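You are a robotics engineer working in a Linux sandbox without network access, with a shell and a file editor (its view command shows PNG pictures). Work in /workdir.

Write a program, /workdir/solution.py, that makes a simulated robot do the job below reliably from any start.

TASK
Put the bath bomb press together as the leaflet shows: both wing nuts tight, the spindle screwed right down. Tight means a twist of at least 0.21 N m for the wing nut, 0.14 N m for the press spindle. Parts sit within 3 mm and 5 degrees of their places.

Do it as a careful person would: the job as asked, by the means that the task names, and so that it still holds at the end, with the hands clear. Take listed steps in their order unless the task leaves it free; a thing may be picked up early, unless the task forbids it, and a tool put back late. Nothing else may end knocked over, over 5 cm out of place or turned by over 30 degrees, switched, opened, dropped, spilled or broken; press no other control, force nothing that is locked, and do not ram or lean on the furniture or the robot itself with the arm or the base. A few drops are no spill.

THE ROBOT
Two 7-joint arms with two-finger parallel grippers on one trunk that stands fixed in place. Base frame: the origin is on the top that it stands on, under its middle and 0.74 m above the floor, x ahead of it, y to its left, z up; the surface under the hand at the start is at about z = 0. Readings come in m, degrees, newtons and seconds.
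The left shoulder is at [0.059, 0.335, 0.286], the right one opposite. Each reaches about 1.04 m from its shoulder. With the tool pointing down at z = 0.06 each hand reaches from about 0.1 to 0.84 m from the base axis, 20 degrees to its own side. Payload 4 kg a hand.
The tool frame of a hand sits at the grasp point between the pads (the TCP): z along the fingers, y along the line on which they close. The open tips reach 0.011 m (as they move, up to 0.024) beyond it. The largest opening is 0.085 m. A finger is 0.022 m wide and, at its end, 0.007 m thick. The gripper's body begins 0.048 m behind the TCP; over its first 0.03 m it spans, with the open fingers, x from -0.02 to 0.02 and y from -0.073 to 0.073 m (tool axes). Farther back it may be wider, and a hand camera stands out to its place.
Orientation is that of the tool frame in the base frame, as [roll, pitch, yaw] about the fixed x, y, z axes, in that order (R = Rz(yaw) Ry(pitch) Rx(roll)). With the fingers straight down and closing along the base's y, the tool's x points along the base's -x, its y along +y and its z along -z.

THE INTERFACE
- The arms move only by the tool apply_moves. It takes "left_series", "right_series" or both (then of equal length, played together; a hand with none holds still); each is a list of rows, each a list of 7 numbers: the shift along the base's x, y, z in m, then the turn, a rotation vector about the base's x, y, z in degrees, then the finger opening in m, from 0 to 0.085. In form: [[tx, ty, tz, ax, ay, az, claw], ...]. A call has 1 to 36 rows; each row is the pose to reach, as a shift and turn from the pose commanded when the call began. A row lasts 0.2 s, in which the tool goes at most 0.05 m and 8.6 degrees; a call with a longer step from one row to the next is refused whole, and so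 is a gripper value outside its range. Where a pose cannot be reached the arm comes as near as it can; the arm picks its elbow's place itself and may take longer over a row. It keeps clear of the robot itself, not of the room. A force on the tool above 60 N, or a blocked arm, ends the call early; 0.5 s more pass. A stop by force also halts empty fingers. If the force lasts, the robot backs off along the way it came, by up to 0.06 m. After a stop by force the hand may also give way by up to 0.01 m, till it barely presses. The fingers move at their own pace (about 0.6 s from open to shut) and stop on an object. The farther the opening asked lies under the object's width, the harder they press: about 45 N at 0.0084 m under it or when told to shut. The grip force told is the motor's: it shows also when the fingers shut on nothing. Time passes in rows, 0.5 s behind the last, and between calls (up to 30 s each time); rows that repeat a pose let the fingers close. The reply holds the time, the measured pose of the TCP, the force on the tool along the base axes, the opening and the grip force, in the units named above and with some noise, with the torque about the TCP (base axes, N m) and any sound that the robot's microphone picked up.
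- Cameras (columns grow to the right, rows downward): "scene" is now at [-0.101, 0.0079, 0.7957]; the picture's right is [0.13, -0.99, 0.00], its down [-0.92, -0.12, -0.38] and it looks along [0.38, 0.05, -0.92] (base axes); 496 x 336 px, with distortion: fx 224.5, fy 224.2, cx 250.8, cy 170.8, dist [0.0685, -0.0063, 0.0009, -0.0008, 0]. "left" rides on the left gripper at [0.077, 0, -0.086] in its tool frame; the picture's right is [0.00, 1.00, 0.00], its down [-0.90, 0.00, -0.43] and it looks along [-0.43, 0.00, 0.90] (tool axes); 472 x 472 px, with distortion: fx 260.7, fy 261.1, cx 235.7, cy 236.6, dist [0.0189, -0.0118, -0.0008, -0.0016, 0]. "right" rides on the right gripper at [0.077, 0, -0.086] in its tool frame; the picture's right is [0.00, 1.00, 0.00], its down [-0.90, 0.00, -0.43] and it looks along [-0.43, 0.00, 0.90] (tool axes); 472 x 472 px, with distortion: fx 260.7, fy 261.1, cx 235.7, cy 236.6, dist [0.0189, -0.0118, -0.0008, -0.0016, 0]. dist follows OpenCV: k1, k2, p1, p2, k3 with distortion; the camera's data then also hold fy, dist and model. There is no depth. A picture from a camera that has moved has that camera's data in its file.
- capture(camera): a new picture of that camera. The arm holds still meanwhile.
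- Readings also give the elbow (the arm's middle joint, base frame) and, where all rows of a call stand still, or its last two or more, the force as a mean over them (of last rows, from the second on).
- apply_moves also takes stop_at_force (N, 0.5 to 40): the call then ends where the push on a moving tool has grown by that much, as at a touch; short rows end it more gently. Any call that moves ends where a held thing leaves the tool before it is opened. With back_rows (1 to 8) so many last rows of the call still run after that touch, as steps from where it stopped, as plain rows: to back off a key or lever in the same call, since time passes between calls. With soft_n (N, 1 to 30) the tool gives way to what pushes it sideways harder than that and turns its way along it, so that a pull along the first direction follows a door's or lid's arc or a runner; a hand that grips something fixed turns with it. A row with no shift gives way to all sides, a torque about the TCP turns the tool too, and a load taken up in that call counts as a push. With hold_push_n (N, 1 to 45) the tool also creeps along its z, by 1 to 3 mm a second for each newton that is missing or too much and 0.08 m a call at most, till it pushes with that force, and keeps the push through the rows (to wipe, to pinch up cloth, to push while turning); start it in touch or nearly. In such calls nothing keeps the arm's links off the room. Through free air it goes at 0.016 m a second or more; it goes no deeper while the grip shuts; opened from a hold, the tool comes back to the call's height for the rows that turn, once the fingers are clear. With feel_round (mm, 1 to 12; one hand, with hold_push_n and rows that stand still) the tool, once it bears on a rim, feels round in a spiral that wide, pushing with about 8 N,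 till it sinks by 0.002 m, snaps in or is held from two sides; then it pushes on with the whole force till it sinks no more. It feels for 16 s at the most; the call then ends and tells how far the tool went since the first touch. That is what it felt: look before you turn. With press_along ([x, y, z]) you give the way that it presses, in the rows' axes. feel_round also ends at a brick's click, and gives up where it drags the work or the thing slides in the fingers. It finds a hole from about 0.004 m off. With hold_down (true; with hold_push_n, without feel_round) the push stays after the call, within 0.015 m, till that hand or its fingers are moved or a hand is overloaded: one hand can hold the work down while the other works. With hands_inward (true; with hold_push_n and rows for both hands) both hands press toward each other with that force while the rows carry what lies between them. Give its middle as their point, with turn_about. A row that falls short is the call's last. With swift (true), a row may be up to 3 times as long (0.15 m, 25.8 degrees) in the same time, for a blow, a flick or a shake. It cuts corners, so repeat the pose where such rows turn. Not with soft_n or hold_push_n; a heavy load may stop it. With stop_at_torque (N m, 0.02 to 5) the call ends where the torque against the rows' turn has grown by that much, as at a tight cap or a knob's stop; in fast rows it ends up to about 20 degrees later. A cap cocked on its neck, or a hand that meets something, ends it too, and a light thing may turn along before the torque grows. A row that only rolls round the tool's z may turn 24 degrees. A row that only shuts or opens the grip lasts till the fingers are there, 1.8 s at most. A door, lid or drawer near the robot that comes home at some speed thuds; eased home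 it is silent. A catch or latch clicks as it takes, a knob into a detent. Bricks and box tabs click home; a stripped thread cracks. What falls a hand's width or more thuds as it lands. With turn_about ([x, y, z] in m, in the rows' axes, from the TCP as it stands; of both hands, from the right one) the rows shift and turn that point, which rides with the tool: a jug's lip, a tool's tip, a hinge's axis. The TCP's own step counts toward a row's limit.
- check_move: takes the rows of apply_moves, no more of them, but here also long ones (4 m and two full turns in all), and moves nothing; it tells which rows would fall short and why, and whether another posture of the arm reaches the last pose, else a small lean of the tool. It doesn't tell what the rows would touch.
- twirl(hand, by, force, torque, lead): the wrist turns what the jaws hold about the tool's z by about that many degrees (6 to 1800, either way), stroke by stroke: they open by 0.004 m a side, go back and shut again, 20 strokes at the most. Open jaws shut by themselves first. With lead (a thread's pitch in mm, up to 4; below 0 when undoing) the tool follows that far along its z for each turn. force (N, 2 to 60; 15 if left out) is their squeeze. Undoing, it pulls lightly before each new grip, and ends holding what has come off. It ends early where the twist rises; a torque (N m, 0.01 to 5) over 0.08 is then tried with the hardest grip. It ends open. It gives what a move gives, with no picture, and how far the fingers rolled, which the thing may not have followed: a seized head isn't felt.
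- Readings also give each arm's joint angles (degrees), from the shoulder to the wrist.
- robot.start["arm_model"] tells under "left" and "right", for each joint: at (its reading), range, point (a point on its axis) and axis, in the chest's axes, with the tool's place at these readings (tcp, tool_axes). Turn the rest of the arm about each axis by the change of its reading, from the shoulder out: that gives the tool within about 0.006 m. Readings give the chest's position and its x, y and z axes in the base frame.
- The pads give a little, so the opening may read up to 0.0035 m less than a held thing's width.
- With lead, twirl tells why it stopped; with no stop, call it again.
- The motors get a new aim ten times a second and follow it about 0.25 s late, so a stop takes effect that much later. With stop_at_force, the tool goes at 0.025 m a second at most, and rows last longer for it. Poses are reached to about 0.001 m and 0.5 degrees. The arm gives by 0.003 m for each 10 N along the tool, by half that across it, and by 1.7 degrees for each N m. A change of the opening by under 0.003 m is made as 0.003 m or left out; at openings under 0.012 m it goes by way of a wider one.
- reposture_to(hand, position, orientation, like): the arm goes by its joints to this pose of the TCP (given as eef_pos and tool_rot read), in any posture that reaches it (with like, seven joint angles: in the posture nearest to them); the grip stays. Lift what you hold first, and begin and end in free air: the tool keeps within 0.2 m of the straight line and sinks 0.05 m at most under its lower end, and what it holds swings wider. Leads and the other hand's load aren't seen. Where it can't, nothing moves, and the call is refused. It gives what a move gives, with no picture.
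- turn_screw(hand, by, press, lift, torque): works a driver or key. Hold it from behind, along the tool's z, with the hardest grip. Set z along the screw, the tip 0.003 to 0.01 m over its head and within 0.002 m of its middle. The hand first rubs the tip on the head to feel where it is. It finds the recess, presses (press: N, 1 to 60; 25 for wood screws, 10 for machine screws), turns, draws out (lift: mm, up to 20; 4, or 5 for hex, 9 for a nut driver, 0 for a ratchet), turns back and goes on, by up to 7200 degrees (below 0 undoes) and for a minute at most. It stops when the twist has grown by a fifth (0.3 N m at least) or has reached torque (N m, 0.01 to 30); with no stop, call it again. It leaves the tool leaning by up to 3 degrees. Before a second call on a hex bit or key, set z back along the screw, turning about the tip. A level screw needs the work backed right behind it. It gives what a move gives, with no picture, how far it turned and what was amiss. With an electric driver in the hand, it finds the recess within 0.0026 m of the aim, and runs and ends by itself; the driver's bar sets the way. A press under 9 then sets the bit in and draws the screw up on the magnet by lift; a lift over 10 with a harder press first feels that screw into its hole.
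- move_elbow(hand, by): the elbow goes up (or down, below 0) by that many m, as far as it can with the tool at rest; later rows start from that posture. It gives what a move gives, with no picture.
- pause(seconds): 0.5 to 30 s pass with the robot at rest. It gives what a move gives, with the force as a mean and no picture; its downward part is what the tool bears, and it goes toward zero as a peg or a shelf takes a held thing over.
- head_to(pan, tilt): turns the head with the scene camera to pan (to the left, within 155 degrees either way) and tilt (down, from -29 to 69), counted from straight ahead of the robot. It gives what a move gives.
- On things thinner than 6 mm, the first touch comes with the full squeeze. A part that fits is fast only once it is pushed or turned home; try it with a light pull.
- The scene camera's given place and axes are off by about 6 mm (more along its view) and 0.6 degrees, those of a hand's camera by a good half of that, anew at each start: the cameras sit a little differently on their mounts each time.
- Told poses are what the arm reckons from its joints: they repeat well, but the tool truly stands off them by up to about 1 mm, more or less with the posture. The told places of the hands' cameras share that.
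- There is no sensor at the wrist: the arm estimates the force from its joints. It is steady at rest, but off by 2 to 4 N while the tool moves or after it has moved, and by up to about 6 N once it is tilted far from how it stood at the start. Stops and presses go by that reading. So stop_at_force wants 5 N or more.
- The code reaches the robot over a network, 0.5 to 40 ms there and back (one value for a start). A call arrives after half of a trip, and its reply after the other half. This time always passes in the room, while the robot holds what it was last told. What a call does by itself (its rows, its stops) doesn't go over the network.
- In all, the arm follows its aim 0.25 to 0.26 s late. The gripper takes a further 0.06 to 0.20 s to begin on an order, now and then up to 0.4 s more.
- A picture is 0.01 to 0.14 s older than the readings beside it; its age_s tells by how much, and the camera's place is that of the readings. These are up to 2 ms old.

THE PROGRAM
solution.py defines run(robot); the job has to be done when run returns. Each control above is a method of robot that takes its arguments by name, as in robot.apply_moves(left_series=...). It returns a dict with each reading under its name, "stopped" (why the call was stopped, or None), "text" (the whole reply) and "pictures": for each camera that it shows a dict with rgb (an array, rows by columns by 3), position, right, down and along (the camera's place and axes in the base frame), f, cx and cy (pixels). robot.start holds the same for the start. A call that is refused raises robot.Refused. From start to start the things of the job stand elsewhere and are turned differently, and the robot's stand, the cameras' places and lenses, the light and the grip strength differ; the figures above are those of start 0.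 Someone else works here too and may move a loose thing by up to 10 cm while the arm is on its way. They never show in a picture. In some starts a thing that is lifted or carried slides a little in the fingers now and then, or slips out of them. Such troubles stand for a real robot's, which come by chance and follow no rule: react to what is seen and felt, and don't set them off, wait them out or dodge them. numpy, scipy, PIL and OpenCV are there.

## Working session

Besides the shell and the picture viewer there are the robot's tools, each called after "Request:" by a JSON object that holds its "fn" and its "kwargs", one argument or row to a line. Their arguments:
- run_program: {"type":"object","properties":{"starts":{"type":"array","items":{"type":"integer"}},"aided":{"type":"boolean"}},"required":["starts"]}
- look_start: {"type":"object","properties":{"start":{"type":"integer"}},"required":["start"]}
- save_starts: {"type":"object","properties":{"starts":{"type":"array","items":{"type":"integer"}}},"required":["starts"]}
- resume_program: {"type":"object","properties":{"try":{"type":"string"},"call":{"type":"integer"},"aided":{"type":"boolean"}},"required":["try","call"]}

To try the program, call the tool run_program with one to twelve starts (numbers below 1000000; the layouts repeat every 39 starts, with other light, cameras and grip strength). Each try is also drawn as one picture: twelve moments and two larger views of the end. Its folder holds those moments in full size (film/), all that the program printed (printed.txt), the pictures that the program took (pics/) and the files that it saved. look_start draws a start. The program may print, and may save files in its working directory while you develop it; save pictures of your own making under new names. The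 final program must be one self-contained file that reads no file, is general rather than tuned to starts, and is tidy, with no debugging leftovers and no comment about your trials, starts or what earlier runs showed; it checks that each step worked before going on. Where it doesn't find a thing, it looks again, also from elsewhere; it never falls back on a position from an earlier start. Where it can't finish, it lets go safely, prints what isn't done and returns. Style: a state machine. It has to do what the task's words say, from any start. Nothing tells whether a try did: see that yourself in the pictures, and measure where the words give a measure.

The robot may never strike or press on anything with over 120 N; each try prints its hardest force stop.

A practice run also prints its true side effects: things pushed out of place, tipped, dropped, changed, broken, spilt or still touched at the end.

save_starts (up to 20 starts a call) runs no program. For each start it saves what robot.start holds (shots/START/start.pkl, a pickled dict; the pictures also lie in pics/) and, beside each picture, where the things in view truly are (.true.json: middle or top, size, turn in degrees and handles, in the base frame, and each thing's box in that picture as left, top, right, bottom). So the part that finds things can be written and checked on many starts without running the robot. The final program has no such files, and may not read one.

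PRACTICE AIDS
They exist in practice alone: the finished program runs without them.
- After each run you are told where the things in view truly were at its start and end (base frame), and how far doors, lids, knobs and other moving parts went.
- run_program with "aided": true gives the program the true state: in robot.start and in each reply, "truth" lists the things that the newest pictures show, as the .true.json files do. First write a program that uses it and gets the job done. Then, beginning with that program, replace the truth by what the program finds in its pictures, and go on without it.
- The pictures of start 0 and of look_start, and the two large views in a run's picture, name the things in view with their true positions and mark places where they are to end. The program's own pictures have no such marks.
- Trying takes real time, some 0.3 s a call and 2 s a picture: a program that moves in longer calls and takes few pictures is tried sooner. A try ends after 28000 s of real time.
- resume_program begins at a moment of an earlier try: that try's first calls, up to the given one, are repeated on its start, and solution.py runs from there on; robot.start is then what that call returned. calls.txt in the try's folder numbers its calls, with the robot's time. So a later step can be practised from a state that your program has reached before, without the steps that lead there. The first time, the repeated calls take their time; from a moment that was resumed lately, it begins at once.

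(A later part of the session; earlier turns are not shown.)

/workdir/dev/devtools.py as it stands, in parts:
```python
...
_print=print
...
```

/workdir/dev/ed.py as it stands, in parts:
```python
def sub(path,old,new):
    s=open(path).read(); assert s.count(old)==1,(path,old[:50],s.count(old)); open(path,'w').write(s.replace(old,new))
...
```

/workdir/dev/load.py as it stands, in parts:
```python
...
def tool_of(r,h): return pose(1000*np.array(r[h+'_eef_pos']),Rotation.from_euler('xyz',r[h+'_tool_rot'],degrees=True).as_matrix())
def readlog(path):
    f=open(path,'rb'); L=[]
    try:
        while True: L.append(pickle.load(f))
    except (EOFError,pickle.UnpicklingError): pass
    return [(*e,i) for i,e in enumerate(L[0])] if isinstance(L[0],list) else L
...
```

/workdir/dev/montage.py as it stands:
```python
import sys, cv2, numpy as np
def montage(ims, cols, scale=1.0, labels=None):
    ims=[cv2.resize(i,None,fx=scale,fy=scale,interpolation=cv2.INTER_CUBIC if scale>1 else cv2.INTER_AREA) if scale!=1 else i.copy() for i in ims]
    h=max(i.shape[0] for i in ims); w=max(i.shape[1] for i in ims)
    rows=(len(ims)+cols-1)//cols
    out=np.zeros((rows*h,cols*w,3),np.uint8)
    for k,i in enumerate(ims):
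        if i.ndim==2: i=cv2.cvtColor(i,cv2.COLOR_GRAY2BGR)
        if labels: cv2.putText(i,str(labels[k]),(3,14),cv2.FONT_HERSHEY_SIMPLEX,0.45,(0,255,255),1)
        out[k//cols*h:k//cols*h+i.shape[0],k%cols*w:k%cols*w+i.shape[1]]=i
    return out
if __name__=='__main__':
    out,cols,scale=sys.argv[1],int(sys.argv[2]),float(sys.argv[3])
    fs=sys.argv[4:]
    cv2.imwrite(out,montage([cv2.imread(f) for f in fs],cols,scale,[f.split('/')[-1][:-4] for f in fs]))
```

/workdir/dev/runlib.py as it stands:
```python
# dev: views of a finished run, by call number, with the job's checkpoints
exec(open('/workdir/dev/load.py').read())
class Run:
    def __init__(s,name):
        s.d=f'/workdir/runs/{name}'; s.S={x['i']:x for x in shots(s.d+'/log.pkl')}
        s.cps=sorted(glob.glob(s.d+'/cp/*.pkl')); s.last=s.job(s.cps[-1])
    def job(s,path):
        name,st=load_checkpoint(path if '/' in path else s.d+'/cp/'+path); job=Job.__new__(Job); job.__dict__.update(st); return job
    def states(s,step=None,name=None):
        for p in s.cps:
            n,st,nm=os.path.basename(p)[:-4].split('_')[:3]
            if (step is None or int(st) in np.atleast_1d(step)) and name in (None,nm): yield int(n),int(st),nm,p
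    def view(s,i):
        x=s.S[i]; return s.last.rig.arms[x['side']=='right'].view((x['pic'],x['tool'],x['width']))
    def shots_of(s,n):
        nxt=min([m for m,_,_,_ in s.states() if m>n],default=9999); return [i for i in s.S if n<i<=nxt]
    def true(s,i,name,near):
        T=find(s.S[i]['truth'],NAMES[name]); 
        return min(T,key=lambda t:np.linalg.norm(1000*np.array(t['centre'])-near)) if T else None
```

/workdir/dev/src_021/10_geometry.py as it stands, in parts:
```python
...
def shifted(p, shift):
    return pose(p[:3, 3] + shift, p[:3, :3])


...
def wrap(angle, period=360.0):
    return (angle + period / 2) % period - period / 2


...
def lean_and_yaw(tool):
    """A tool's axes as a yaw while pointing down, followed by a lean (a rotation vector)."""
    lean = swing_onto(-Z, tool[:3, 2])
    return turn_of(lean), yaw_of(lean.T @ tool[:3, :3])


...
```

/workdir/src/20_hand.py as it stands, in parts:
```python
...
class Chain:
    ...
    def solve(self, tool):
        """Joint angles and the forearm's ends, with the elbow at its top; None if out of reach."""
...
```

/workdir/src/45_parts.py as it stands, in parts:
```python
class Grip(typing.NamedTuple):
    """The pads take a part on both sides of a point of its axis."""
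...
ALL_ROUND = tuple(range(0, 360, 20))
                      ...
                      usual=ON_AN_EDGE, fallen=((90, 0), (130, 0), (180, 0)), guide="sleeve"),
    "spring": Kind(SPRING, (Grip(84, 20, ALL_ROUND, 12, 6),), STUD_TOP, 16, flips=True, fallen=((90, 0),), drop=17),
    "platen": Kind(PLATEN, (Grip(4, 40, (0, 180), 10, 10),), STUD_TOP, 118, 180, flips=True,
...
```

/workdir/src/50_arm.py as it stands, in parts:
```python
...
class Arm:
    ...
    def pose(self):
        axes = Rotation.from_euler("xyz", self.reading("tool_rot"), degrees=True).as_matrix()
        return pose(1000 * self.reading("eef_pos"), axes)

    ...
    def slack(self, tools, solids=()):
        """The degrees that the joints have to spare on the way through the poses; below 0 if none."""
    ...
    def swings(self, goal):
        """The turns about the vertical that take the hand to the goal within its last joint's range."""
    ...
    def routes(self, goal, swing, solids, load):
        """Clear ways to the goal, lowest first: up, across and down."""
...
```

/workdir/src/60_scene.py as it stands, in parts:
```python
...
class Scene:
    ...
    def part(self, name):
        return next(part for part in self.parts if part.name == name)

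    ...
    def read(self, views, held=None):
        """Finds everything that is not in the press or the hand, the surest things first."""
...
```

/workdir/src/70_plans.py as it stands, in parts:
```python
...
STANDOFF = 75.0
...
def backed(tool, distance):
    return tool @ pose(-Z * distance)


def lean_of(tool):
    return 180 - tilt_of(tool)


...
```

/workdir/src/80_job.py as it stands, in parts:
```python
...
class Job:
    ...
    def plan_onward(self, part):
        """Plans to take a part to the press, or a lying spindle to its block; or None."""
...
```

```bash
cd /workdir && cat dev/devtools.py dev/ed.py; sed -n 1,99p dev/load.py
```

```text
import pickle, time, os, sys, traceback
np.set_printoptions(precision=2,suppress=True,linewidth=200)
_print=print
def print(*a,**k):
    if not os.path.exists('log.pkl'): return _print(*a,**k)
    with open('dev.txt','a') as f: _print(*a,file=f)
NAMES={'base':'press base','leaflet':'leaflet','bar board':'bar and nut board','die board':'die and spring board','riser ring':'riser ring','lower die':'lower die','sleeve':'mould sleeve','upper die':'upper die','spring':'return spring','platen':'press platen','cross bar':'cross bar','wing nut':'wing nut','spindle':'press spindle'}
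class Recorder:
    """dev only: streams every reply to log.pkl"""
    def __init__(s, robot, n=0):
        s.robot=robot; s.Refused=robot.Refused; s.n=n; s.start=robot.start; s.f=open('log.pkl','wb'); s.truth=robot.start.get('truth'); s.pics=[]
        pickle.dump(('start',{},s.start,n),s.f)
    def __getattr__(s,name):
        def f(**kw):
            s.n+=1
            try: r=getattr(s.robot,name)(**kw)
            except s.Refused as e: r=str(e); print('    REFUSED',name,r[:200])
            pickle.dump((name,kw,r,s.n),s.f); s.f.flush()
            if isinstance(r,str): raise s.Refused(r)
            if name=='capture': s.truth=r.get('truth'); s.pics.append(s.n)
            elif name=='check_move':
                if 'short' in r['text']: print('    CHECK',s.n,r['text'][r['text'].find('(row'):][:130].replace('(1 is at the shoulder)',''))
            elif r.get('stopped') and 'as much as was asked' not in r['stopped']: print('    stop',s.n,str(r['stopped'])[:140])
            if 'sound' in r and r['sound']: print('    SOUND',s.n,r['sound'])
            if name=='reposture_to': print('    DETOUR')
            return r
        return f
VERBOSE_OFF=False
def find(truth,name): return [t for t in truth or [] if t['name']==name]
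def devdraw(view,items,size=300,others=()):
    im=np.clip(view.rgb[:,:,::-1]*175,0,255).astype(np.uint8)
    pts=[view.project(sh.outline(p,view,others)[0]) for sh,p in items]
    a=np.concatenate(pts+[view.project(items[0][1][:3,3])[None]]); c=(a.min(0)+a.max(0))/2; crop=int(np.clip((a.max(0)-a.min(0)).max()*1.25,70,472))
    x0,y0=np.clip(c-crop/2,0,view.size-crop).astype(int); S=size/crop
    im=cv2.resize(im[y0:y0+crop,x0:x0+crop],(size,size),interpolation=cv2.INTER_CUBIC)
    for k,q in enumerate(pts):
        for u in q: cv2.circle(im,tuple(np.round(((u-[x0,y0]+.5)*S-.5)*8).astype(int)),6,[(0,0,255),(0,255,0)][k%2],-1,cv2.LINE_AA,3)
    return im
class DevJob(Job):
    def enter(self,state):
        r=self.rig.robot; name=state.__name__
        print(f"[{r.n} t={self.rig.readings['time_s']:.0f} cpu={time.process_time():.0f}] {self.step} {name} {self.part.name if self.part else ''}",flush=True)
        self.checkpoint(name)
        if getattr(self,'until',None)==(self.step,name): return None
        nxt=state()
        if name=='survey':
            sc=self.scene
            print('   ',[(t.name[:6],None if t.pose is None else (*t.middle.round().astype(int).tolist(),round(tilt_of(t.pose)))) for t in [sc.leaflet,sc.base,sc.bar_board,sc.die_board,*sc.parts]])
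        if name=='locate' and self.plan and nxt==self.approach:
            p=self.plan; print(f'    plan {p.arm.side} cost {p.cost:.1f} w {p.grasps.width:.0f} lean {lean_of(p.tool):.0f} yaw {lean_and_yaw(p.tool)[1]:.0f} to {p.site.anchor.name} {p.site.in_press}')
        return nxt
    def checkpoint(self,name):
        r=self.rig.robot; self.rig.robot=None; rd=self.rig.readings; self.rig.readings={k:v for k,v in rd.items() if k!='pictures'}
        class P(pickle.Pickler):
            def persistent_id(s,o):
                if isinstance(o,(Shape,Kind)):
                    for k,v in globals().items():
                        if v is o: return k
                    for k,v in KINDS.items():
                        if v is o: return 'KINDS[%r]'%k
                if isinstance(o,type) and o.__module__==Job.__module__: return o.__name__
        os.makedirs('cp',exist_ok=True)
        try:
            with open(f'cp/{r.n:04d}_{self.step}_{name}.pkl','wb') as f: P(f).dump((name,self.__dict__))
        finally: self.rig.robot=r; self.rig.readings=rd
    def note(self,what,*w):
        if len(w)==4 and isinstance(w[3],list) and isinstance(w[3][0],View):
            merit,a,b,views=w; sh={'base':BASE,'block':BLOCK_FACE,'guide':what=='guide' and self.scene.part(self.part.kind.guide).shape}.get(what) or self.part.shape
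            d=carry(b,sh.middle)-carry(a,sh.middle); o=f'    {what} {merit:.2f} moved {d} turned {turn_of(b[:3,:3]@a[:3,:3].T)}'
            if what=='held':
                T=find(self.rig.robot.truth,NAMES[self.part.name]); m=carry(self.arm.pose@b,sh.middle)
                if T: u=min(T,key=lambda u:np.linalg.norm(m-1000*np.array(u['centre']))); o+=f' | vs truth {m-1000*np.array(u["centre"])} tilt {tilt_of(self.arm.pose@b):.1f}/{u["tilt"]}'
            if what=='seen':
                T=find(self.rig.robot.truth,NAMES[self.part.name])
                if T: u=min(T,key=lambda u:np.linalg.norm(carry(b,sh.middle)-1000*np.array(u['centre']))); o+=f' | vs truth {carry(b,sh.middle)-1000*np.array(u["centre"])} tilt {tilt_of(b):.1f}/{u["tilt"]}'
            print(o)
            os.makedirs('fits',exist_ok=True); others=[] if what=='held' else [s for s in self.scene.standing({'base':self.scene.base,'block':self.scene.bar_board,'guide':what=='guide' and self.scene.part(self.part.kind.guide)}.get(what) or self.part)]
            cv2.imwrite(f'fits/{self.rig.robot.n:04d}_{what}.jpg',np.hstack([devdraw(v,[(sh,b)],others=others) for v in views]))
        else: print('   ',what,*[round(x,2) if isinstance(x,float) else x for x in w])
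def load_checkpoint(path):
    class U(pickle.Unpickler):
        def persistent_load(s,k): return eval(k,globals())
    return U(open(path,'rb')).load()
def dev_job(robot,cls=None,resume=None):
    cls=cls or DevJob
    if not resume: job=cls(Recorder(robot)); return job,job.survey
    name,d=load_checkpoint(resume); job=cls.__new__(cls); job.__dict__.update(d)
    job.rig.robot=Recorder(robot,int(os.path.basename(resume)[:4]))
    if 'left_eef_pos' in robot.start: job.rig.readings=robot.start
    return job,getattr(job,name)
def dev_loop(job,state):
    while state:
        job.states+=1
        if job.states>getattr(job,'most',MOST_STATES) and job.held is None: state=job.finish
        try: state=job.enter(state)
        except Setback as e: print('    SETBACK',e); job.trouble=str(e); state=job.recover if state!=job.finish else None
def run(robot):
    job,state=dev_job(robot); job.most=45; dev_loop(job,state)
def sub(path,old,new):
    s=open(path).read(); assert s.count(old)==1,(path,old[:50],s.count(old)); open(path,'w').write(s.replace(old,new))
def between(path,a,b,new):
    s=open(path).read(); i=s.index(a); j=s.index(b,i) if b else len(s); open(path,'w').write(s[:i]+new+s[j:])
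J,P,K,S,A,V,T,G,H=['/workdir/src/'+f+'.py' for f in('80_job','70_plans','45_parts','60_scene','50_arm','30_vision','40_things','10_geometry','20_hand')]
import glob,sys,pickle,time
sys.path.insert(0,'/workdir/dev')
from montage import montage
for _f in sorted(glob.glob('/workdir/src/*.py')): exec(compile(open(_f).read(),_f,'exec'),globals())
np.set_printoptions(precision=2,suppress=True,linewidth=200)
import fingers as FG
from scipy.optimize import least_squares
A_=np.arcsin(0.43)
MOUNT0=pose([77,0,-86.5],np.array([[0,1,0],[-np.cos(A_),0,-np.sin(A_)],[-np.sin(A_),0,np.cos(A_)]]).T)
def tool_of(r,h): return pose(1000*np.array(r[h+'_eef_pos']),Rotation.from_euler('xyz',r[h+'_tool_rot'],degrees=True).as_matrix())
def readlog(path):
    f=open(path,'rb'); L=[]
    try:
        while True: L.append(pickle.load(f))
    except (EOFError,pickle.UnpicklingError): pass
    return [(*e,i) for i,e in enumerate(L[0])] if isinstance(L[0],list) else L
def shots(path):
    out=[]
    for n,k,r,i in readlog(path):
        if isinstance(r,dict) and 'left_eef_pos' in r: last=r
        if n=='capture':
            h=k['camera']; out.append(dict(i=i,side=h,pic=r['pictures'][h],tool=tool_of(last,h) if h!='scene' else None,read=last,tag=r.get('tag'),truth=r.get('truth'),width=1000*last.get(h+'_gripper_width',0)))
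    return out
def tpose(t): 
    R=turn(Z*t['yaw']); return pose(1000*np.array(t['centre'])-Z*500*t['size'][2],R)
def draw(view,items,crop=None,S=3,others=(),gain=170):
    im=np.clip(view.rgb[:,:,::-1]*gain,0,255).astype(np.uint8)
    pts=[view.project(sh.outline(p,view,others)[0]) for sh,p in items]
    x0=y0=0
    if crop:
        a=np.concatenate(pts) if sum(map(len,pts)) else view.project(items[0][1][:3,3])[None]
        c=(a.min(0)+a.max(0))/2; x0,y0=np.clip(c-crop/2,0,view.size-crop).astype(int); im=im[y0:y0+crop,x0:x0+crop]
    im=cv2.resize(im,None,fx=S,fy=S,interpolation=cv2.INTER_CUBIC)
    for k,q in enumerate(pts):
        for u in q: cv2.circle(im,tuple(np.round(((u-[x0,y0]+.5)*S-.5)*8).astype(int)),7,[(0,0,255),(0,255,0),(255,0,255),(255,0,0)][k%4],-1,cv2.LINE_AA,3)
    return im
def hand_view(pic,tool,mount,width=85,white=None):
    return View(pic,tool@mount,white_of(pic) if white is None else white,[s.at(tool) for s in finger_solids(width)+BODY_SOLIDS[:2]])
def old_views(names,side,run='005_start0'):
    ds=[pickle.load(open(f'/workdir/runs/{run}/{n}.pkl','rb')) for n in names]
    m,g=true_mount([d['pic'] for d in ds],MOUNT0)
    w=np.median([white_of(d['pic']) for d in ds],0)
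    return [hand_view(d['pic'],told_camera(d['pic'])@inverse(MOUNT0),m,85,w) for d in ds],ds[0]['truth']
def pfit(make,par,P,views,free,spread,reaches=(4,3,2,1.5,1.5),others=(),mountfree=False):
    """fit pose + named shape parameters"""
    par=dict(par); P0=P.copy(); par0=dict(par)
    for reach in reaches:
        J=[];O=[];C=[]
        for v in views:
            sh=make(**par); 
            def allp(sh,P):
                pts,tg=carry(P,sh.edges[:,:3]),sh.edges[:,3:6]@P[:3,:3].T; r=sh.edges[:,6:]
                tw=v.eye-pts; tw-=tg*(tw*tg).sum(1,keepdims=True); ln=np.abs(r)/np.maximum(np.linalg.norm(tw,axis=1,keepdims=True),1e-6)
                pts=pts+np.abs(r)*np.minimum(ln,1)*unit(tw); pts+=r*np.sqrt(np.maximum(1-ln**2,0))*np.cross(tg,unit(tw)); return pts,tg
            pts,tg=allp(sh,P); vis=sh.outline(P,v,others)[0]
            if not len(vis): continue
            m=np.array([(np.abs(vis-q).sum(1)<1e-6).any() for q in pts])
            px,n=v.across(pts[m],tg[m]); off,cl=v.edge_near(px,n,reach,sh.hue)
            cols=[pixel_rates(v,pts[m],n,P[:3,3])]
            for k in free:
                s2=make(**{**par,k:par[k]+.01})
                if len(s2.edges)!=len(sh.edges): s2=make(**{**par,k:par[k]-.01}); d=-.01
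                else: d=.01
                cols.append((((v.project(allp(s2,P)[0][m])-px)*n).sum(1)/d)[:,None])
            J.append(np.hstack(cols));O.append(off);C.append(cl)
        J,O,C=map(np.concatenate,(J,O,C)); K=np.diag(1/np.r_[spread,[2]*len(free)]**2); ch=np.zeros(J.shape[1])
        st=np.r_[P[:3,3]-P0[:3,3],turn_of(P[:3,:3]@P0[:3,:3].T),[par[k]-par0[k] for k in free]]
        for sc in (reach,reach/2,reach/3,reach/3):
            w=C/(1+((O-J@ch)/sc)**2)/sc**2/4
            ch=np.linalg.solve(J.T@(w[:,None]*J)+K,J.T@(w*O)-K@st)
        P=pose(P[:3,3]+ch[:3],turn(ch[3:6])@P[:3,:3])
        for k,c in zip(free,ch[6:]): par[k]+=c
    print({k:round(float(par[k]),2) for k in free},P[:3,3],round(yaw_of(P),1),round(tilt_of(P),1),'sup',np.mean(C*np.exp(-.5*((O-J@ch)/.6)**2)).round(2),len(O))
    return P,par
import json
def sv(k,run='008'):
    S=shots(f'/workdir/runs/{run}_start{k}/log.pkl'); V=[]
    for h in('left','right'):
        ss=[s for s in S if s['side']==h][:3 if run=='008' else 4]
        m,g=true_mount([s['pic'] for s in ss],MOUNT0); w=np.median([white_of(s['pic']) for s in ss],0)
        V+=[hand_view(s['pic'],s['tool'],m,85,w) for s in ss]
    T={}
    for s in S:
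        for t in s['truth'] or []:
            if not any(np.allclose(t['centre'],u['centre'],atol=.003) for u in T.get(t['name'],[])): T.setdefault(t['name'],[]).append(t)
    return V,T
def ortho(V,c,ax,ay,hx,hy,S,grid=10):
    u,w=np.meshgrid(np.arange(-hx,hx,1/S),np.arange(hy,-hy,-1/S)); P=c+u[...,None]*ax+w[...,None]*ay
    acc=0;n=1e-6
    for v in V:
        px=v.project(P); ok=v.within(px)&(px[...,1]<285); acc=acc+sample(v.rgb,px)*ok[...,None]; n=n+ok[...,None]
    im=np.clip((acc/n)[:,:,::-1]*190,0,255).astype(np.uint8).copy()
    for a in np.arange(-hx//grid*grid,hx+1,grid):
        for b in np.arange(-hy//grid*grid,hy+1,grid):
            cv2.circle(im,(int((a+hx)*S),int((hy-b)*S)),2 if a%50==0 and b%50==0 else 1,(0,0,255) if a%50==0 and b%50==0 else (255,0,0),-1)
    return im
def d(a): return np.array([np.cos(np.radians(a)),np.sin(np.radians(a)),0])

exec(compile(open('/workdir/dev/devtools.py').read(),'/workdir/dev/devtools.py','exec'),globals())
```

```bash
cd /workdir && for d in runs/024_*; do echo $d $(stat -c %y $d/cp/0000* | cut -c12-19) $(stat -c %y $d/dev.txt | cut -c12-19) $(tail -3 $d/dev.txt | grep -o 'cpu=[0-9]*' | tail -1); done; grep -H "left the tool" runs/0*/dev.txt | sed 's/runs.//; s/.dev.txt: *stop//' | cut -c1-60 | tr '\n' ';'; du -sh runs; df -h /workdir | tail -1; nproc; free -g | head -2
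```

```text
runs/024_start0 04:24:27 05:14:09 cpu=130
runs/024_start1 04:24:10 05:16:08 cpu=156
runs/024_start13 04:24:09 05:23:30 cpu=229
runs/024_start19 04:24:09 04:57:56 cpu=401
runs/024_start2 04:24:09 04:51:07 cpu=286
runs/024_start5 04:24:29 05:13:29 cpu=115
015_start0 245 stopped in row 14 (left hand): the held thing;015_start5 215 stopped in row 8 (left hand): the held thing ;019_start2 75 stopped in row 5 (left hand): the held thing l;019_start7 47 stopped in row 1 (right hand): the held thing ;020_start1 589 stopped in row 3 (left hand): the held thing ;020_start16 529 stopped in row 10 (left hand): the held thin;020_start16 614 stopped in row 9 (left hand): the held thing;020_start16 666 stopped in row 9 (left hand): the held thing;020_start2 153 stopped in row 6 (left hand): the held thing ;020_start2 271 stopped in row 4 (left hand): the held thing ;020_start2 508 stopped in row 9 (right hand): the held thing;020_start2 561 stopped in row 10 (left hand): the held thing;020_start2 619 stopped in row 8 (left hand): the held thing ;020_start2 717 stopped in row 10 (left hand): the held thing;021_start1 667 stopped in row 1 (right hand): the held thing;021_start2 473 stopped in row 3 (right hand): the held thing;021_start2 571 stopped in row 6 (left hand): the held thing ;022_start2 460 stopped in row 5 (left hand): the held thing ;024_start0 125 stopped in row 5 (left hand): the held thing ;024_start13 425 stopped in row 10 (right hand): the held thi;024_start13 447 stopped in row 3 (left hand): the held thing;024_start19 189 stopped in row 6 (left hand): the held thing;024_start19 419 stopped in row 7 (left hand): the held thing;024_start2 253 stopped in row 9 (left hand): the held thing ;3.4G	runs
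/dev/vda        252G  4.9G   77G   7% /
2
               total        used        free      shared  buff/cache   available
Mem:               3           0           3           0           0           3
```

```bash
cd /workdir && python3 dev/show.py 024_start1 | cut -c1-1500
```

```text
== 024_start1

0 SUR  [0 t0] |make34
0 LOC riser ring [34 t42] seen 0.26 e[-0.2 -0.3 -0.] t0.0/0 seen 0.35 e[0.4 0.2 -0.] t0.0/0
0 LOC riser ring [50 t106] seen 0.70 e[0.5 -0.0 -0.] t0.0/0 plan right cost 11.7 w 58 lean 0 yaw 29 to base True |appr58 seen 0.69 e[0.7 0.1 0.0] t0.0/0 |gras61 gripped 58.1 23.4 |carr66 held 0.81 held 0.72 base 0.60 |inse72 inserted 0.5 [-0.1 0.9] [-1. -1. 7.2] |rele74 |veri76 base 0.61 seen 0.55 e[0.2 0.3 -0.4] t0.5/0
1 LOC lower die [83 t158] seen 0.49 e[1.1 0. -0.0] t0.0/0 plan right cost 17.0 w 48 lean 7 yaw -27 to base True |appr92 SETBACK the right arm did not arrive |reco94
1 SUR lower die [95 t181]
1 LOC lower die [135 t220] seen 0.47 e[1.0 -0.1 -0.] t0.0/0 plan right cost 14.3 w 48 lean 12 yaw -30 to table False |appr142 seen 0.56 e[0.6 0.1 -0.1] t0.1/0 |gras147 gripped 47.9 25.0 |carr152 SETBACK the right arm did not arrive |reco153 |carr153 held 0.47 e[-0.1 -1.7 1.3] t1.3/0 |inse158 inserted 1.5 [0.3 0.3] [0. -1. 0.3] |rele160
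1 LOC lower die [162 t303] seen 0.50 e[0.1 -0.0 -0.0] t0.0/0 plan right cost 4.0 w 48 lean 0 yaw 22 to base True |appr168 seen 0.62 e[0.5 -0.0 -0.0] t0.0/0 |gras172 gripped 47.9 25.5 |carr177 held 0.65 held 0.75 base 0.56 |inse183 inserted 0.5 [-0.4 0.1] [-0.4 -1.6 6.9] |rele187 |veri189 base 0.67 seen 0.63 e[0.0 0.3 -0.4] t0.2/0
2 LOC sleeve [195 t339] seen 0.48 e[0.2 -0.1 0.0] t0.0/0 plan left cost 3.6 w 56 lean 0 yaw 82 to base True |appr203 seen 0.57 e[-0.0 0.2 0.1] t0.1/0 |gras206 gripped 56.0 23.7 |carr211 held 0.72 held 0.81 base 0.54 guide 0.67 |inse217 inserted 39.1 [-0.8 -1.3] [0.9 -0.6 0.1] stop 224 row 2: it sank and bears again, or is held from two sides felt [2.0 1.8 1.1] inserted 1.5 [1.0 0.3] [1.3 0.8 -0.1] |rele225 |veri227 base 0.51 seen 0.45 e[-0.2 -0.4 -0.0] t0.2/0
3 LOC upper die [233 t390] seen 0.58 e[-0.3 0.4 -0.0] t0.0/0 plan right cost 6.6 w 18 lean 0 yaw -65 to base True |appr241 seen 0.52 e[-0.2 0.8 -0.0] t0.0/0 |gras245 gripped 17.8 21.4 |carr250 held 0.53 held 0.68 base 0.60 guide 0.72 |inse256 inserted 0.6 [0.4 -0.6] [-0.8 -0.8 6.1] |rele259 |veri261 base 0.63 seen 0.49 e[0.1 0.5 -0.4] t0.8/0
4 LOC spring [267 t436] seen 0.63 e[0.0 0.1 0.] t0.0/0 plan right cost 7.8 w 20 lean 0 yaw 127 to base True |appr273 seen 0.70 e[0.8 -0.3 0.0] t0.0/0 |gras276 gripped 19.2 22.4 |carr281 held 0.68 held 0.67 base 0.63 |inse287 inserted 0.6 [0.3 -0.0] [-0.5 0.8 -0.8] |rele292 |veri294 base 0.64 seen 0.53 e[0.2 0.4 -1.2] t0.3/0
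5 LOC spring [300 t480] seen 0.49 e[0.4 -0.1 0.0] t0.0/0 plan left cost 9.1 w 20 lean 7 yaw 12 to base True |appr309 seen 0.48 e[-0.3 -0.1 -0.0] t0.0/0 |gras312 gripped 18.9 21.5 |carr317 held 0.77 held 0.59 base 0.59 |inse323 inserted -0.7 [0.4 -0.5] [0.8 -0.3 -1.6] |rele330 |veri332 base 0.59 seen 0.44 e[0.4 0.1 0.8] t0.5/0
6 LOC platen [338 t533] seen 0.60 e[-0.5 0.1 -0.] t0.0/0 plan left cost 4.6 w 40 lean 0 yaw -64 to base True |appr344 seen 0.74 e[-0.4 -0.8 0.0] t0.0/0 |gras347 gripped 39.9 24.0 |carr352 held 0.43 held 0.61 base 0.56 |inse358 inserted 1.6 [0.5 0.2] [0.7 0.1 0.1] |rele364 |veri366 base 0.49 seen 0.54 e[-0.3 -1.0 -0.2] t0.3/0
7 LOC cross bar [372 t577] seen 0.67 e[-0.0 -0.2 -0.0] t0.0/0 plan left cost 11.5 w 30 lean 15 yaw -64 to base True |appr378 seen 0.80 e[0.7 -0.7 0.0] t0.0/0 |gras381 gripped 30.1 25.4 |carr386 held 0.65 held 0.61 base 0.64 |inse392 inserted 1.9 [-0.6 -0.0] [1.4 0.7 -3.7] |rele394 |veri396 base 0.62 seen 0.59 e[-0.6 0.2 -1.0] t0.1/0
8 LOC wing nut [402 t614] seen 0.48 e[0.6 -0.3 -0.0] t90.0/90 |nudg411
8 LOC wing nut [421 t654] seen 0.61 e[0.5 -0.2 0.0] t117.3/116
8 LOC wing nut [431 t671] seen 0.62 e[0.5 -0.0 0.0] t115.1/116 plan right cost 4.4 w 9 lean 25 yaw -50 to table False |appr437 seen 0.67 e[0.9 -0.1 0.0] t115.1/116 |gras440 gripped 9.1 26.3 |hand445 held 0.60 e[0.5 -0.3 0.5] t115.1/115 held 0.59 e[0.2 -0.4 0.7] t40.1/41 taken 3.5 [0.6 0.4 0.3] [3.5 2.6 -0.3] |carr455 held 0.98 e[-0.7 -0.0 1.2] t3.3/0 |inse460 inserted -0.3 [0.2 -0.7] [-0.5 1.6 0.1] |rele462
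8 LOC wing nut [464 t718] seen 0.59 e[0.1 -0.0 -0.0] t0.0/0 plan right cost 2.5 w 14 lean 0 yaw 89 to base True |appr474 seen 0.57 e[-0.1 0.1 -0.0] t0.0/0 |gras477 gripped 14.0 24.6 |carr482 held 0.52 held 0.42 base 0.72 |inse488 inserted 0.7 [-0.1 0.] [-0.8 -2.4 7.1] |scre490 180@5.5 180@5.0(0.11) 180@4.5 180@4.0 180@3.5(0.13) 180@3.0 180@2.5(0.12) 180@2.0 180@1.5 TQ 68@1.3 112@1.0 180@0.5(0.10) 180@-0.0 TQ 26@-0.1 TQ 17@-0.1(0.14) TQ 13@-0.2(0.15) TQ 7@-0.2(0.36) |veri560 base 0.73 seen 0.48 e[-0.3 0.3 -0.6] t0.2/0
9 LOC wing nut [567 t933] seen 0.49 e[-0.1 0.0 -0.0] t90.0/90 plan right cost 4.3 w 9 lean 1 yaw 15 to table False |appr573 seen 0.63 e[-0.1 0.5 -0.0] t90.0/90 |gras576 gripped 9.1 26.8 |hand581 held 0.52 e[0.2 -0.0 0.2] t90.1/88 held 0.62 e[0.2 -0.6 -0.5] t39.4/38 taken 3.5 [-0.1 -0.0 -0.0] [0.6 1.9 -1.7] |carr592 held 0.66 |inse598 inserted -0.4 [-0.8 -1.5] [0.4 1.9 -0.5] |rele600
9 LOC wing nut [602 t982] seen 0.60 e[-0.3 -0.4 -0.0] t0.0/0 plan left cost 2.6 w 14 lean 0 yaw -120 to base True |appr609 seen 0.67 e[-0.4 -1.1 -0.0] t0.0/0 |gras613 gripped 14.0 26.3 |carr618 held 0.42 held 0.44 base 0.68 |inse624 inserted 1.0 [0.3 -0.0] [1.5 1.8 -1.1] |scre626 180@5.5 180@5.0 180@4.5 180@4.0 180@3.5 180@3.0 180@2.5 TQ 132@2.1 48@2.0 180@1.5 180@1.0 TQ 32@0.9 148@0.5 180@-0.0 TQ 50@-0.1(0.26) TQ 7@-0.2(0.27) TQ 10@-0.2(0.46) |veri695 base 0.59 seen 0.46 e[-0.4 -0.2 -1.5] t0.4/0
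10 LOC spindle [703 t1191] seen 0.57 e[-0.4 1.7 -1.2] t0.0/3 plan right cost 2.2 w 41 lean 0 yaw 93 to base True |appr712 seen 0.56 e[-0.7 1.8 -1.2] t0.0/3 |gras715 gripped 41.6 25.6 |carr720 held 0.44 held 0.46 base 0.80 guide 0.65 |inse727 inserted 23.3 [-0.0 0.7] [0.3 0.3 -1.4] stop 734 row 2: it sank and bears again, or is held from two sides felt [0.5 0.0 0.6] inserted 0.6 [0.3 0.2] [0. -1.9 5.1] |scre735 180@9.1 180@8.2 180@7.4F6 180@6.5 180@5.6 180@4.8 180@3.9 180@3.0 180@2.1 180@1.2 180@0.4(0.30) |veri779 base 0.70 seen 0.40 e[-0.6 -0.0 -0.9] t0.2/0 |fini787
```

```bash
cd /workdir && cat dev/t.py; cat > dev/tq.py <<'E'
# tq.py RUN... : last strokes of each screwing
exec(open('/workdir/dev/runlib.py').read())
for name in sys.argv[1:]:
    r=Run(name); L={i:(n,k,x) for n,k,x,i in readlog(r.d+'/log.pkl')}; st=list(r.states())
    for (n,step,nm,p),nx in zip(st,st[1:]):
        if nm!='screw': continue
        side=r.job(p).arm.side; o=''; y0=None
        for i in range(max(n+1,nx[0]-15),nx[0]):
            k,x=L[i][1:]
            if not isinstance(x,dict): continue
            y=lean_and_yaw(tool_of(x,side))[1]; d=0 if y0 is None else wrap(y0-y,400 if 0 else 360); y0=y
            w=1000*x[side+'_gripper_width']; tag='S' if x['stopped'] else 'T' if 'stop_at_torque' in k else 'o' if w>(40 if step<10 else 55) else 'h' if abs(d)>1.2 else 'g'
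            o+=f" {tag}{'' if abs(d)<1.2 else round(d)}:{x[side+'_ft_torque'][2]:.2f}"+(f'/w{w:.1f}' if tag in 'hST' else '')
        _print(name[4:],step,f"F{x[side+'_grasp_force']:.0f}"*0,o)
E
python3 dev/tq.py 024_start{0,1,5,13}
```

```text
exec(open('/workdir/dev/load.py').read())
run,lo,hi=sys.argv[1],int(sys.argv[2]),int(sys.argv[3]); o=''
for n,k,r,i in readlog(f'runs/{run}/log.pkl'):
    if lo<=i<=hi and isinstance(r,dict) and n=='apply_moves':
        h='left' if 'left_series' in k else 'right'; t=tool_of(r,h); rows=k[h+'_series']
        print(i,len(rows),f"cmd{rows[-1][5]:.0f} o{1000*rows[-1][6]:.0f} yaw {lean_and_yaw(t)[1]:.1f} z{t[2,3]:.1f} Tz {r[h+'_ft_torque'][2]:.2f} w{1000*r[h+'_gripper_width']:.1f} g{r[h+'_grasp_force']:.0f}",k.get('stop_at_torque',''),'STOP' if r['stopped'] else '',r.get('sound') or '')
start0 8   T:0.13/w12.7 o:0.13 o180:0.08 g:0.10 T180:0.01/w12.7 o:0.03 o-180:0.03 g:0.01 T180:0.07/w12.7 o:0.09 o180:0.21 g:0.24 S60:0.19/w13.2 h5:0.46/w13.5 o:0.08
start0 9   o:0.23 g:0.16 T175:0.27/w13.2 T5:0.23/w13.2 o:0.21 o-180:0.07 g:0.25 T175:0.33/w13.2 T5:0.27/w13.5 o:0.20 o-180:0.31 g:0.20 S45:0.24/w13.5 h6:0.64/w14.3 o:0.17
start0 10   g:0.05 T98:0.23/w41.6 T82:0.08/w41.6 o:0.09 o-180:0.18 g:0.18 T98:0.06/w41.6 S76:0.11/w41.6 h2:0.32/w41.6 o:0.09 o180:0.09 g:0.14 S4:0.17/w41.6 g:1.45 o2:0.18
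start1 8   S:-0.05/w12.9 h6:-0.15/w12.9 o:-0.22 g:-0.20 S11:-0.04/w12.9 h6:0.10/w13.3 o:-0.04 g:-0.01 S8:-0.17/w12.9 h5:0.12/w13.3 o:-0.03 g:0.10 S2:-0.25/w13.3 h5:0.30/w13.6 o:-0.06
start1 9   T:0.07/w12.9 o:0.11 o180:0.14 g:0.17 S44:0.10/w12.9 h6:0.11/w13.3 o:-0.15 g:-0.11 S2:-0.06/w13.3 h5:0.34/w13.6 o:0.07 g:0.22 S5:0.15/w13.3 h5:0.64/w13.6 o:0.18
start1 10   T:-0.01/w41.3 o:-0.01 o180:-0.08 g:-0.06 T-180:-0.10/w41.3 o:-0.09 o180:-0.12 g:-0.11 T180:-0.14/w41.6 o:-0.15 o180:-0.08 g:-0.12 T98:-0.01/w41.3 T82:0.07/w41.3 o:-0.23
start5 8   o:-0.01 o-180:-0.03 g:-0.12 T176:0.07/w13.7 T5:0.07/w13.7 o:0.03 o-180:-0.01 g:-0.02 S51:-0.03/w13.3 h6:0.19/w13.7 o:-0.08 g:0.17 S6:0.25/w14.1 h6:0.35/w15.2 o:-0.11
start5 9   T:-0.04/w13.3 o:-0.08 o-180:-0.09 g:-0.08 S37:0.02/w13.3 h6:0.18/w13.3 o:0.01 g:0.08 S9:0.07/w13.3 h5:0.33/w13.7 o:0.00 g:0.29 S11:0.23/w13.7 h6:0.55/w14.1 o:-0.01
start5 10   T:0.09/w41.4 o:0.09 o-180:-0.04 g:-0.05 T180:0.07/w41.4 o:0.07 o180:0.03 g:0.07 o:0.08
start5 10   T:-0.04/w41.4 o:0.00 o180:-0.04 g:-0.04 T180:0.00/w41.4 o:-0.02 o180:0.03 g:0.04 T-180:0.03/w41.4 o:0.00 o179:-0.01 g:-0.02 T98:-0.01/w41.4 T81:0.24/w41.4 o:-0.05
start13 8   o:0.21 g:0.10 S54:0.30/w13.3 h6:0.43/w14.3 o:0.14 g:0.30 S6:0.46/w15.7 h6:0.48/w17.1 o:0.24 g:0.46 S48:0.24/w3.5 h6:0.11/w3.5 o:0.21 g:0.21 o:0.19
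start13 8   S:0.19/w13.3 h5:0.51/w13.6 o:0.14
start13 9   o:0.06 o180:0.21 g:0.20 T175:0.15/w13.3 T5:0.12/w13.3 o:0.10 o180:0.07 g:0.12 S46:0.15/w13.3 h6:0.36/w13.3 o:0.21 g:0.34 S13:0.22/w13.3 h5:0.50/w14.0 o:0.06
start13 10   o:-0.04 o-180:0.11 g:0.18 T98:0.06/w41.6 S4:0.08/w41.6 h3:0.18/w41.6 o:0.17 g:0.14 T74:0.43/w41.6 o:0.18 o-180:0.05 g:0.25 S:0.28/w41.6 h1:1.09/w42.0 o2:0.05
```

```bash
cd /workdir && python3 dev/show.py 024_start13 8 10 | cut -c1-1100; python3 dev/show.py 024_start5 10 10 | cut -c1-1500
```

```text
== 024_start13

8 LOC wing nut [296 t403] seen 0.43 e[0.3 -0.4 0.9] t90.0/90 plan left cost 5.5 w 9 lean 15 yaw 18 to table False |appr302 seen 0.58 e[1.0 1.2 0.9] t90.0/90 |gras307 gripped 9.1 24.8 |hand312 held 0.70 e[0.6 1.0 0.3] t90.1/88 held 0.68 e[0.7 2.1 -0.2] t39.4/40 taken 3.5 [-0.1 0.3 0.0] [-1. -2.7 0.] |carr323 held 0.71 |inse328 inserted -0.6 [-0.1 -0.0] [-0.5 -1. -0.3] |rele330
8 LOC wing nut [332 t458] seen 0.64 e[-0.1 0.2 -0.0] t0.0/0 plan right cost 3.3 w 14 lean 0 yaw -29 to base True |appr338 seen 0.72 e[0.1 0.1 -0.0] t0.0/0 |gras341 gripped 14.0 24.7 |carr346 held 0.55 held 0.51 base 0.79 |inse354 inserted 0.3 [0.1 -0.3] [-0.4 -3.9 6.] |scre356 180@5.5 181@5.0 179@4.5F8 181@4.0F7 180@3.5 181@3.0 180@2.5F8 180@2.0F7 TQ 134@1.6(-0.12) 47@1.5F10 180@1.0F10(0.14) TQ 117@0.7 64@0.5F10(0.11) TQ 66@0.3(0.16) 114@-0.0F10 TQ 60@-0.2(0.29) TQ 12@-0.2(0.24) stop 425 row 10: the held thing left the tool 55@-0.4F8(-0.10)
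8 LOC wing nut [430 t680] seen 0.48 e[0.0 1.0 0.1] t0.0/0 plan left cost 3.2 w 14 lean 0 yaw -32 to base True |appr439 seen 0.48 e[0.2 0.7 0.1] t0.0/0 |gras442 gripped 14.0 20.8 stop 447 row 3: the held thing left the tool SETBACK the wing nut is not in the fingers |reco447
8 SUR wing nut [449 t708]
8 LOC wing nut [490 t752] seen 0.30 e[0.8 2.8 8.0] t107.3/102 seen 0.15 e[0.4 -1.3 10.8] t18.5/102 SETBACK the wing nut is not where it was |reco505
8 SUR wing nut [506 t806]
8 LOC wing nut [547 t848] seen 0.20 e[7.3 -3.3 5.] t6.1/102 seen 0.17 e[-3.0 -4.4 10.3] t0.0/102 SETBACK the wing nut is not where it was |reco562
8 SUR wing nut [563 t904]
8 LOC wing nut [598 t942] seen 0.19 e[1.4 0.1 1.9] t90.1/102 seen 0.16 e[1.5 -0.2 11.1] t71.1/102 SETBACK the wing nut is not where it was |reco613
8 SUR wing nut [614 t995] CHECK 648 (row 7: joint 1 at its end ; short by 0.0 m and 3.0 degrees; another posture of the arm reaches the last p CHECK 649 (row 8: joint 1 at its end ; short by 0.0 m and 7.0 degrees; another posture of the arm reaches the last p CHECK 650 (row 8: joint 1 at its end ; short by 0.0 m and 2.0 degrees; another posture of the arm reaches the last p CHECK 651 (row 7: joint 1 at its end ; short by 0.0 m and 5.0 degrees; another posture of the arm reaches the last p CHECK 652 (row 8: joint 1 at its end ; short by 0.0 m and 4.0 degrees; another posture of the arm reaches the last p DETOUR
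8 LOC wing nut [662 t1044] seen 0.52 e[0.2 0.6 0.3] t0.0/0 plan left cost 5.6 w 14 lean 0 yaw -33 to wing nut True |appr668 seen 0.62 e[0.0 0.3 0.3] t0.0/0 |gras671 gripped 14.0 23.8 |scre675 TQ 29@0.3(0.37) |veri679 base 0.82 seen 0.58 e[0.1 0.8 -0.8] t0.2/0
9 LOC wing nut [685 t1094] seen 0.56 e[0.3 0.9 0.5] t102.3/102 plan right cost 9.1 w 9 lean 33 yaw -63 to table False |appr691 seen 0.59 e[0.0 -0.2 0.5] t102.3/102 |gras696 gripped 9.1 24.9 |hand701 held 0.45 e[-0.0 0.5 0.6] t102.4/102 held 0.66 e[0.3 -0.7 0.5] t39.5/39 taken 3.5 [0.4 0.3 -0.1] [1.9 1.4 1.4] |carr712 held 0.42 |inse718 inserted -0.0 [-0.2 -0.3] [-0.1 -0.3 -0.2] |rele720
9 LOC wing nut [722 t1153] seen 0.66 e[-0.0 1.2 -0.0] t0.0/0 plan left cost 4.9 w 14 lean 0 yaw 61 to base True |appr728 seen 0.66 e[0. 1.5 -0.0] t0.0/0 |gras732 gripped 14.0 24.7 |carr737 held 0.60 held 0.61 base 0.72 |inse743 inserted 0.3 [-0.6 0.0] [-1.4 0.5 9.2] |scre749 180@5.5 180@5.0F6 180@4.5F8 180@4.0F10 180@3.5F10 180@3.0F9 180@2.5F10 180@2.0F9 180@1.5F12 180@1.0F12 180@0.5F12 180@0.0F12 TQ 51@-0.1(0.15) TQ 18@-0.2(0.44) |veri806 base 0.81 seen 0.54 e[0.1 0.8 -0.9] t0.5/0
10 LOC spindle [813 t1344] seen 0.47 e[-0.2 -0.1 -1.5] t90.0/90 plan right cost 13.7 w 47 lean 0 yaw 15 to table False |appr821 seen 0.49 e[-0.4 -0.3 -1.5] t90.0/90 |gras824 gripped 45.8 24.5 |carr829 held 0.43 e[-0.2 -0.3 0.1] t90.1/90 |inse832 inserted -0.6 [0.6 0.4] [-0.3 -1.2 0.7] |rele834
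10 LOC spindle [836 t1381] seen 0.45 e[1.4 2.1 1.3] t90.0/90 plan left cost 26.2 w 48 lean 45 yaw 0 to bar board False |appr844 seen 0.56 e[-0.0 1.6 1.3] t90.0/90 |gras848 gripped 47.9 22.1 |carr853 held 0.57 e[2.9 2.1 0.0] t0.1/0 held 0.60 e[2.3 4.2 0.6] t0.3/0 block 0.4 |inse860 inserted 34.1 [0.7 -0.0] [1.3 0.2 0.2] stop 864 row 2: it sank and bears again, or is held from two sides felt [-0.9 2.6 -0.8] inserted -0.8 [-0.4 1.3] [-1.3 4.3 4.3] |rele865
10 LOC spindle [867 t1444] seen 0.59 e[0.6 0.1 -1.1] t0.0/0 plan right cost 2.6 w 41 lean 0 yaw -79 to base True |appr875 seen 0.59 e[0.2 -0.4 -1.0] t0.0/0 |gras878 gripped 41.6 24.2 |carr883 held 0.44 held 0.46 base 0.81 guide 0.77 |inse890 inserted 0.0 [0.8 0.4] [0. 0. 3.3] |scre893 TQ 139@9.3 41@9.1 180@8.2 180@7.4(0.12) 180@6.5 181@5.6 180@4.8(-0.24) 181@3.9 180@3.0(-0.16) 180@2.1 181@1.2 180@0.4 TQ 105@-0.1 74@-0.5(0.25) TQ 2@-0.5(1.04) |veri955 base 0.77 seen 0.56 e[0.3 0.2 -1.1] t0.4/0
== 024_start5

10 LOC spindle [590 t935] seen 0.48 e[-0.7 0.5 -1.9] t90.0/90 plan right cost 16.7 w 16 lean 0 yaw -60 to table False |appr598 seen 0.45 e[-0.5 1.0 -1.9] t90.0/90 |gras601 gripped 17.0 30.8 |carr606 held 0.59 e[-1.8 0.2 0.8] t89.8/90 |inse609 inserted 0.1 [0.9 0.4] [-1.3 1. 2.1] |rele611
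10 LOC spindle [613 t966] seen 0.47 e[-0.1 0.4 -1.6] t76.4/75 plan right cost 21.5 w 48 lean 24 yaw -117 to bar board False |appr619 seen 0.43 e[-0.0 -0.2 -1.6] t76.4/75 |gras623 gripped 47.7 26.2 |carr628 held 0.46 held 0.55 block 0.3 |inse635 inserted -0.6 [-0.4 0.7] [-1.3 1.6 6.2] |rele639
10 LOC spindle [641 t1006] seen 0.62 e[0.1 -0.5 -1.0] t0.0/0 plan right cost 3.7 w 41 lean 0 yaw -28 to base True |appr650 seen 0.65 e[-0.0 -0.5 -0.9] t0.0/0 |gras655 gripped 41.4 27.9 |carr660 held 0.49 e[-1.5 1.3 5.4] t0.9/0 held 0.46 e[-2.6 -0.9 6.0] t0.4/1 base 0.82 guide 0.77 |inse668 inserted 7.5 [-2.3 -0.1] [-5.5 -0.9 1.8] felt [-2.4 -0.2 7.3] inserted 7.2 [-2.4 -0.1] [-2.5 1.6 1.4] felt [-2.6 -0.1 7.0] inserted 6.8 [-2.3 -0.2] [-2.1 1. 0.9] SETBACK the spindle did not go home |reco675 |carr675 held 0.47 e[-0.1 0.1 -0.3] t1.1/0 held 0.50 e[-3.3 -0.9 4.9] t2.1/0 base 0.81 guide 0.76 |inse681 inserted 27.1 [0.5 1.3] [-2.1 2.2 -1.1] stop 688 row 2: it sank and bears again, or is held from two sides felt [-1.8 -0.3 3.1] inserted 3.1 [-1.7 -0.3] [-3.5 -2.7 9.5] |scre689 180@9.1F17 180@8.2F20
10 LOC spindle [699 t1139] seen 0.61 e[0.2 -0.2 -0.3] t0.0/0 plan left cost 1.0 w 41 lean 0 yaw 65 to spindle True |appr708 seen 0.56 e[0.1 -0.1 -0.3] t0.0/0 |gras711 gripped 41.4 29.6 |scre715 181@8.1(0.12) 180@7.2 180@6.3 180@5.5 180@4.6 181@3.7 180@2.8 180@2.0 180@1.1 180@0.2(0.29) |veri755 base 0.85 seen 0.53 e[0.0 -0.4 -0.6] t0.4/0
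```

```bash
cd /workdir && cat > /tmp/e.py <<'E'
exec(open('/workdir/dev/ed.py').read())
sub(K,"Grip(84, 20, ALL_ROUND, 12, 6)","Grip(84, 20, ALL_ROUND, 12, 9)")
E
python3 /tmp/e.py; cat > /tmp/a.py <<'E'
exec(open('/workdir/dev/runlib.py').read())
r=Run('024_start19')
for cp in ('0359_5_approach.pkl','0388_5_approach.pkl','0411_5_approach.pkl'):
    job=r.job(cp); t0=time.time(); p=job.plan_onward(job.part)
    _print(cp,job.part.middle, p and (p.arm.side,round(p.cost,1),round(lean_of(p.tool)),p.opening),round(time.time()-t0,1))
E
python3 /tmp/a.py; python3 dev/c.py 024_start1 92 94; cat dev/c.py
```

```text
0359_5_approach.pkl [387.94 223.92  17.42] ('left', np.float64(28.3), 30, 36) 0.3
0388_5_approach.pkl [496.39 309.38   9.39] ('left', np.float64(27.9), 30, 36) 0.4
0411_5_approach.pkl [498.98 387.76   9.43] ('left', np.float64(27.7), 30, 36) 0.3
92 capture
93 check_move
94 apply_moves left 7 [300.1 539.9 329.6] z [ 0. -0. -1.] yaw 50 J [-28.6, 1.4, 13.4, 101.0, -0.5, 77.8, -8.0] E [0.067, 0.3402, 0.7061] F [-0.4, -1.1, -1.6] w 0.0851 None
exec(open('/workdir/dev/load.py').read())
run,lo,hi=sys.argv[1],int(sys.argv[2]),int(sys.argv[3])
for n,k,r,i in readlog(f'runs/{run}/log.pkl'):
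    if lo<=i<=hi and isinstance(r,dict) and 'left_eef_pos' in r:
        h='left' if 'left_series' in k or k.get('hand')=='left' else 'right'
        t=tool_of(r,h); l,y=lean_and_yaw(t)
        print(i,n,h,len(k.get(h+'_series',[])),t[:3,3].round(1),'z',t[:3,2],'yaw %.0f'%y,'J',r[h+'_joint angles'],'E',r[h+'_elbow'],'F',r[h+'_force'],'w',r[h+'_gripper_width'],str(r['stopped'])[:50])
    elif lo<=i<=hi: print(i,n)
```

```bash
cd /workdir && cat > /tmp/a.py <<'E'
exec(open('/workdir/dev/runlib.py').read())
r=Run('024_start1')
job=r.job('0092_1_approach.pkl'); pl=job.plan; arm=pl.arm; goal=backed(pl.tool,STANDOFF)
_print(arm.pose[:3,3],goal[:3,3],lean_and_yaw(goal),arm.chain.solve(goal)[0],arm.slack([goal]),arm.swings(goal))
solids=job.scene.solids()
for sw in arm.swings(goal): _print(len(list(arm.routes(goal,sw,solids,None))))
for dz in (0,30,60,100,150,200,250):
    s=arm.chain.solve(shifted(goal,Z*dz)); _print(dz,s and s[0].round())
E
python3 /tmp/a.py;  python3 dev/c.py 024_start1 147 156 | cut -c1-230
```

```text
[ 299.7 -540.1  330. ] [185.78 358.01 111.56] (array([3.44, 6.66, 0.  ]), -27.33963513078144) [  76.43   64.07   -0.     35.34   -7.42   78.89 -102.44] 12.33811353080003 [np.float64(22.760452135725462)]
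0
0 [  76.   64.   -0.   35.   -7.   79. -102.]
30 [  76.   63.    0.   32.   -7.   83. -103.]
60 [  76.   63.   -0.   27.   -7.   88. -104.]
100 [  76.   64.   -0.   17.   -7.   97. -105.]
150 None
200 None
250 None
147 capture
148 apply_moves right 4 [190.4 353.7  96. ] z [-0.18  0.11 -0.98] yaw -30 J [70.7, 62.8, -10.4, 42.8, -2.4, 71.2, -104.4] E [0.1892, 0.0211, 0.4789] F [0.4, 0.9, 0.3] w 0.064 None
149 apply_moves right 8 [184.4 359.   57.9] z [-0.18  0.1  -0.98] yaw -30 J [71.4, 66.3, -10.2, 42.1, -2.7, 69.0, -104.4] E [0.188, 0.033, 0.4561] F [-0.7, -0.1, -0.8] w 0.064 None
150 apply_moves right 1 [183.3 358.1  58.7] z [-0.18  0.1  -0.98] yaw -30 J [71.6, 65.8, -9.9, 43.1, -2.4, 68.2, -104.6] E [0.1859, 0.0321, 0.4599] F [-0.5, -0.4, -1.1] w 0.064 None
151 apply_moves right 1 [183.4 358.   57.6] z [-0.18  0.1  -0.98] yaw -30 J [71.6, 65.9, -9.9, 43.1, -2.4, 68.2, -104.6] E [0.1858, 0.032, 0.4591] F [-0.6, -0.4, -1.0] w 0.0479 None
152 apply_moves right 3 [183.6 358.5  75.6] z [-0.17  0.1  -0.98] yaw -30 J [71.7, 64.8, -9.8, 42.0, -2.5, 70.3, -104.9] E [0.185, 0.029, 0.4659] F [0.3, 0.2, -2.6] w 0.0479 None
153 apply_moves right 15 [183.4 356.8 269.9] z [-0.17  0.11 -0.98] yaw -30 J [74.6, 66.3, -7.4, 2.0, -4.5, 107.9, -109.0] E [0.167, 0.0398, 0.456] F [0.0, -0.1, -2.9] w 0.0479 None
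154 check_move
155 apply_moves right 36 [339.6 133.  162.4] z [ 0.01  0.   -1.  ] yaw 175 J [31.8, 49.7, -54.5, 78.1, 41.1, 72.3, 86.8] E [0.334, -0.169, 0.5618] F [-0.5, 0.5, -1.8] w 0.0479 None
156 apply_moves right 16 [214.3 212.9  71.6] z [ 0.12  0.18 -0.98] yaw -124 J [45.0, 57.5, -57.8, 92.0, 66.6, 56.9, 111.6] E [0.3149, -0.087, 0.517] F [-0.9, -0.7, -1.3] w 0.0479 None
```

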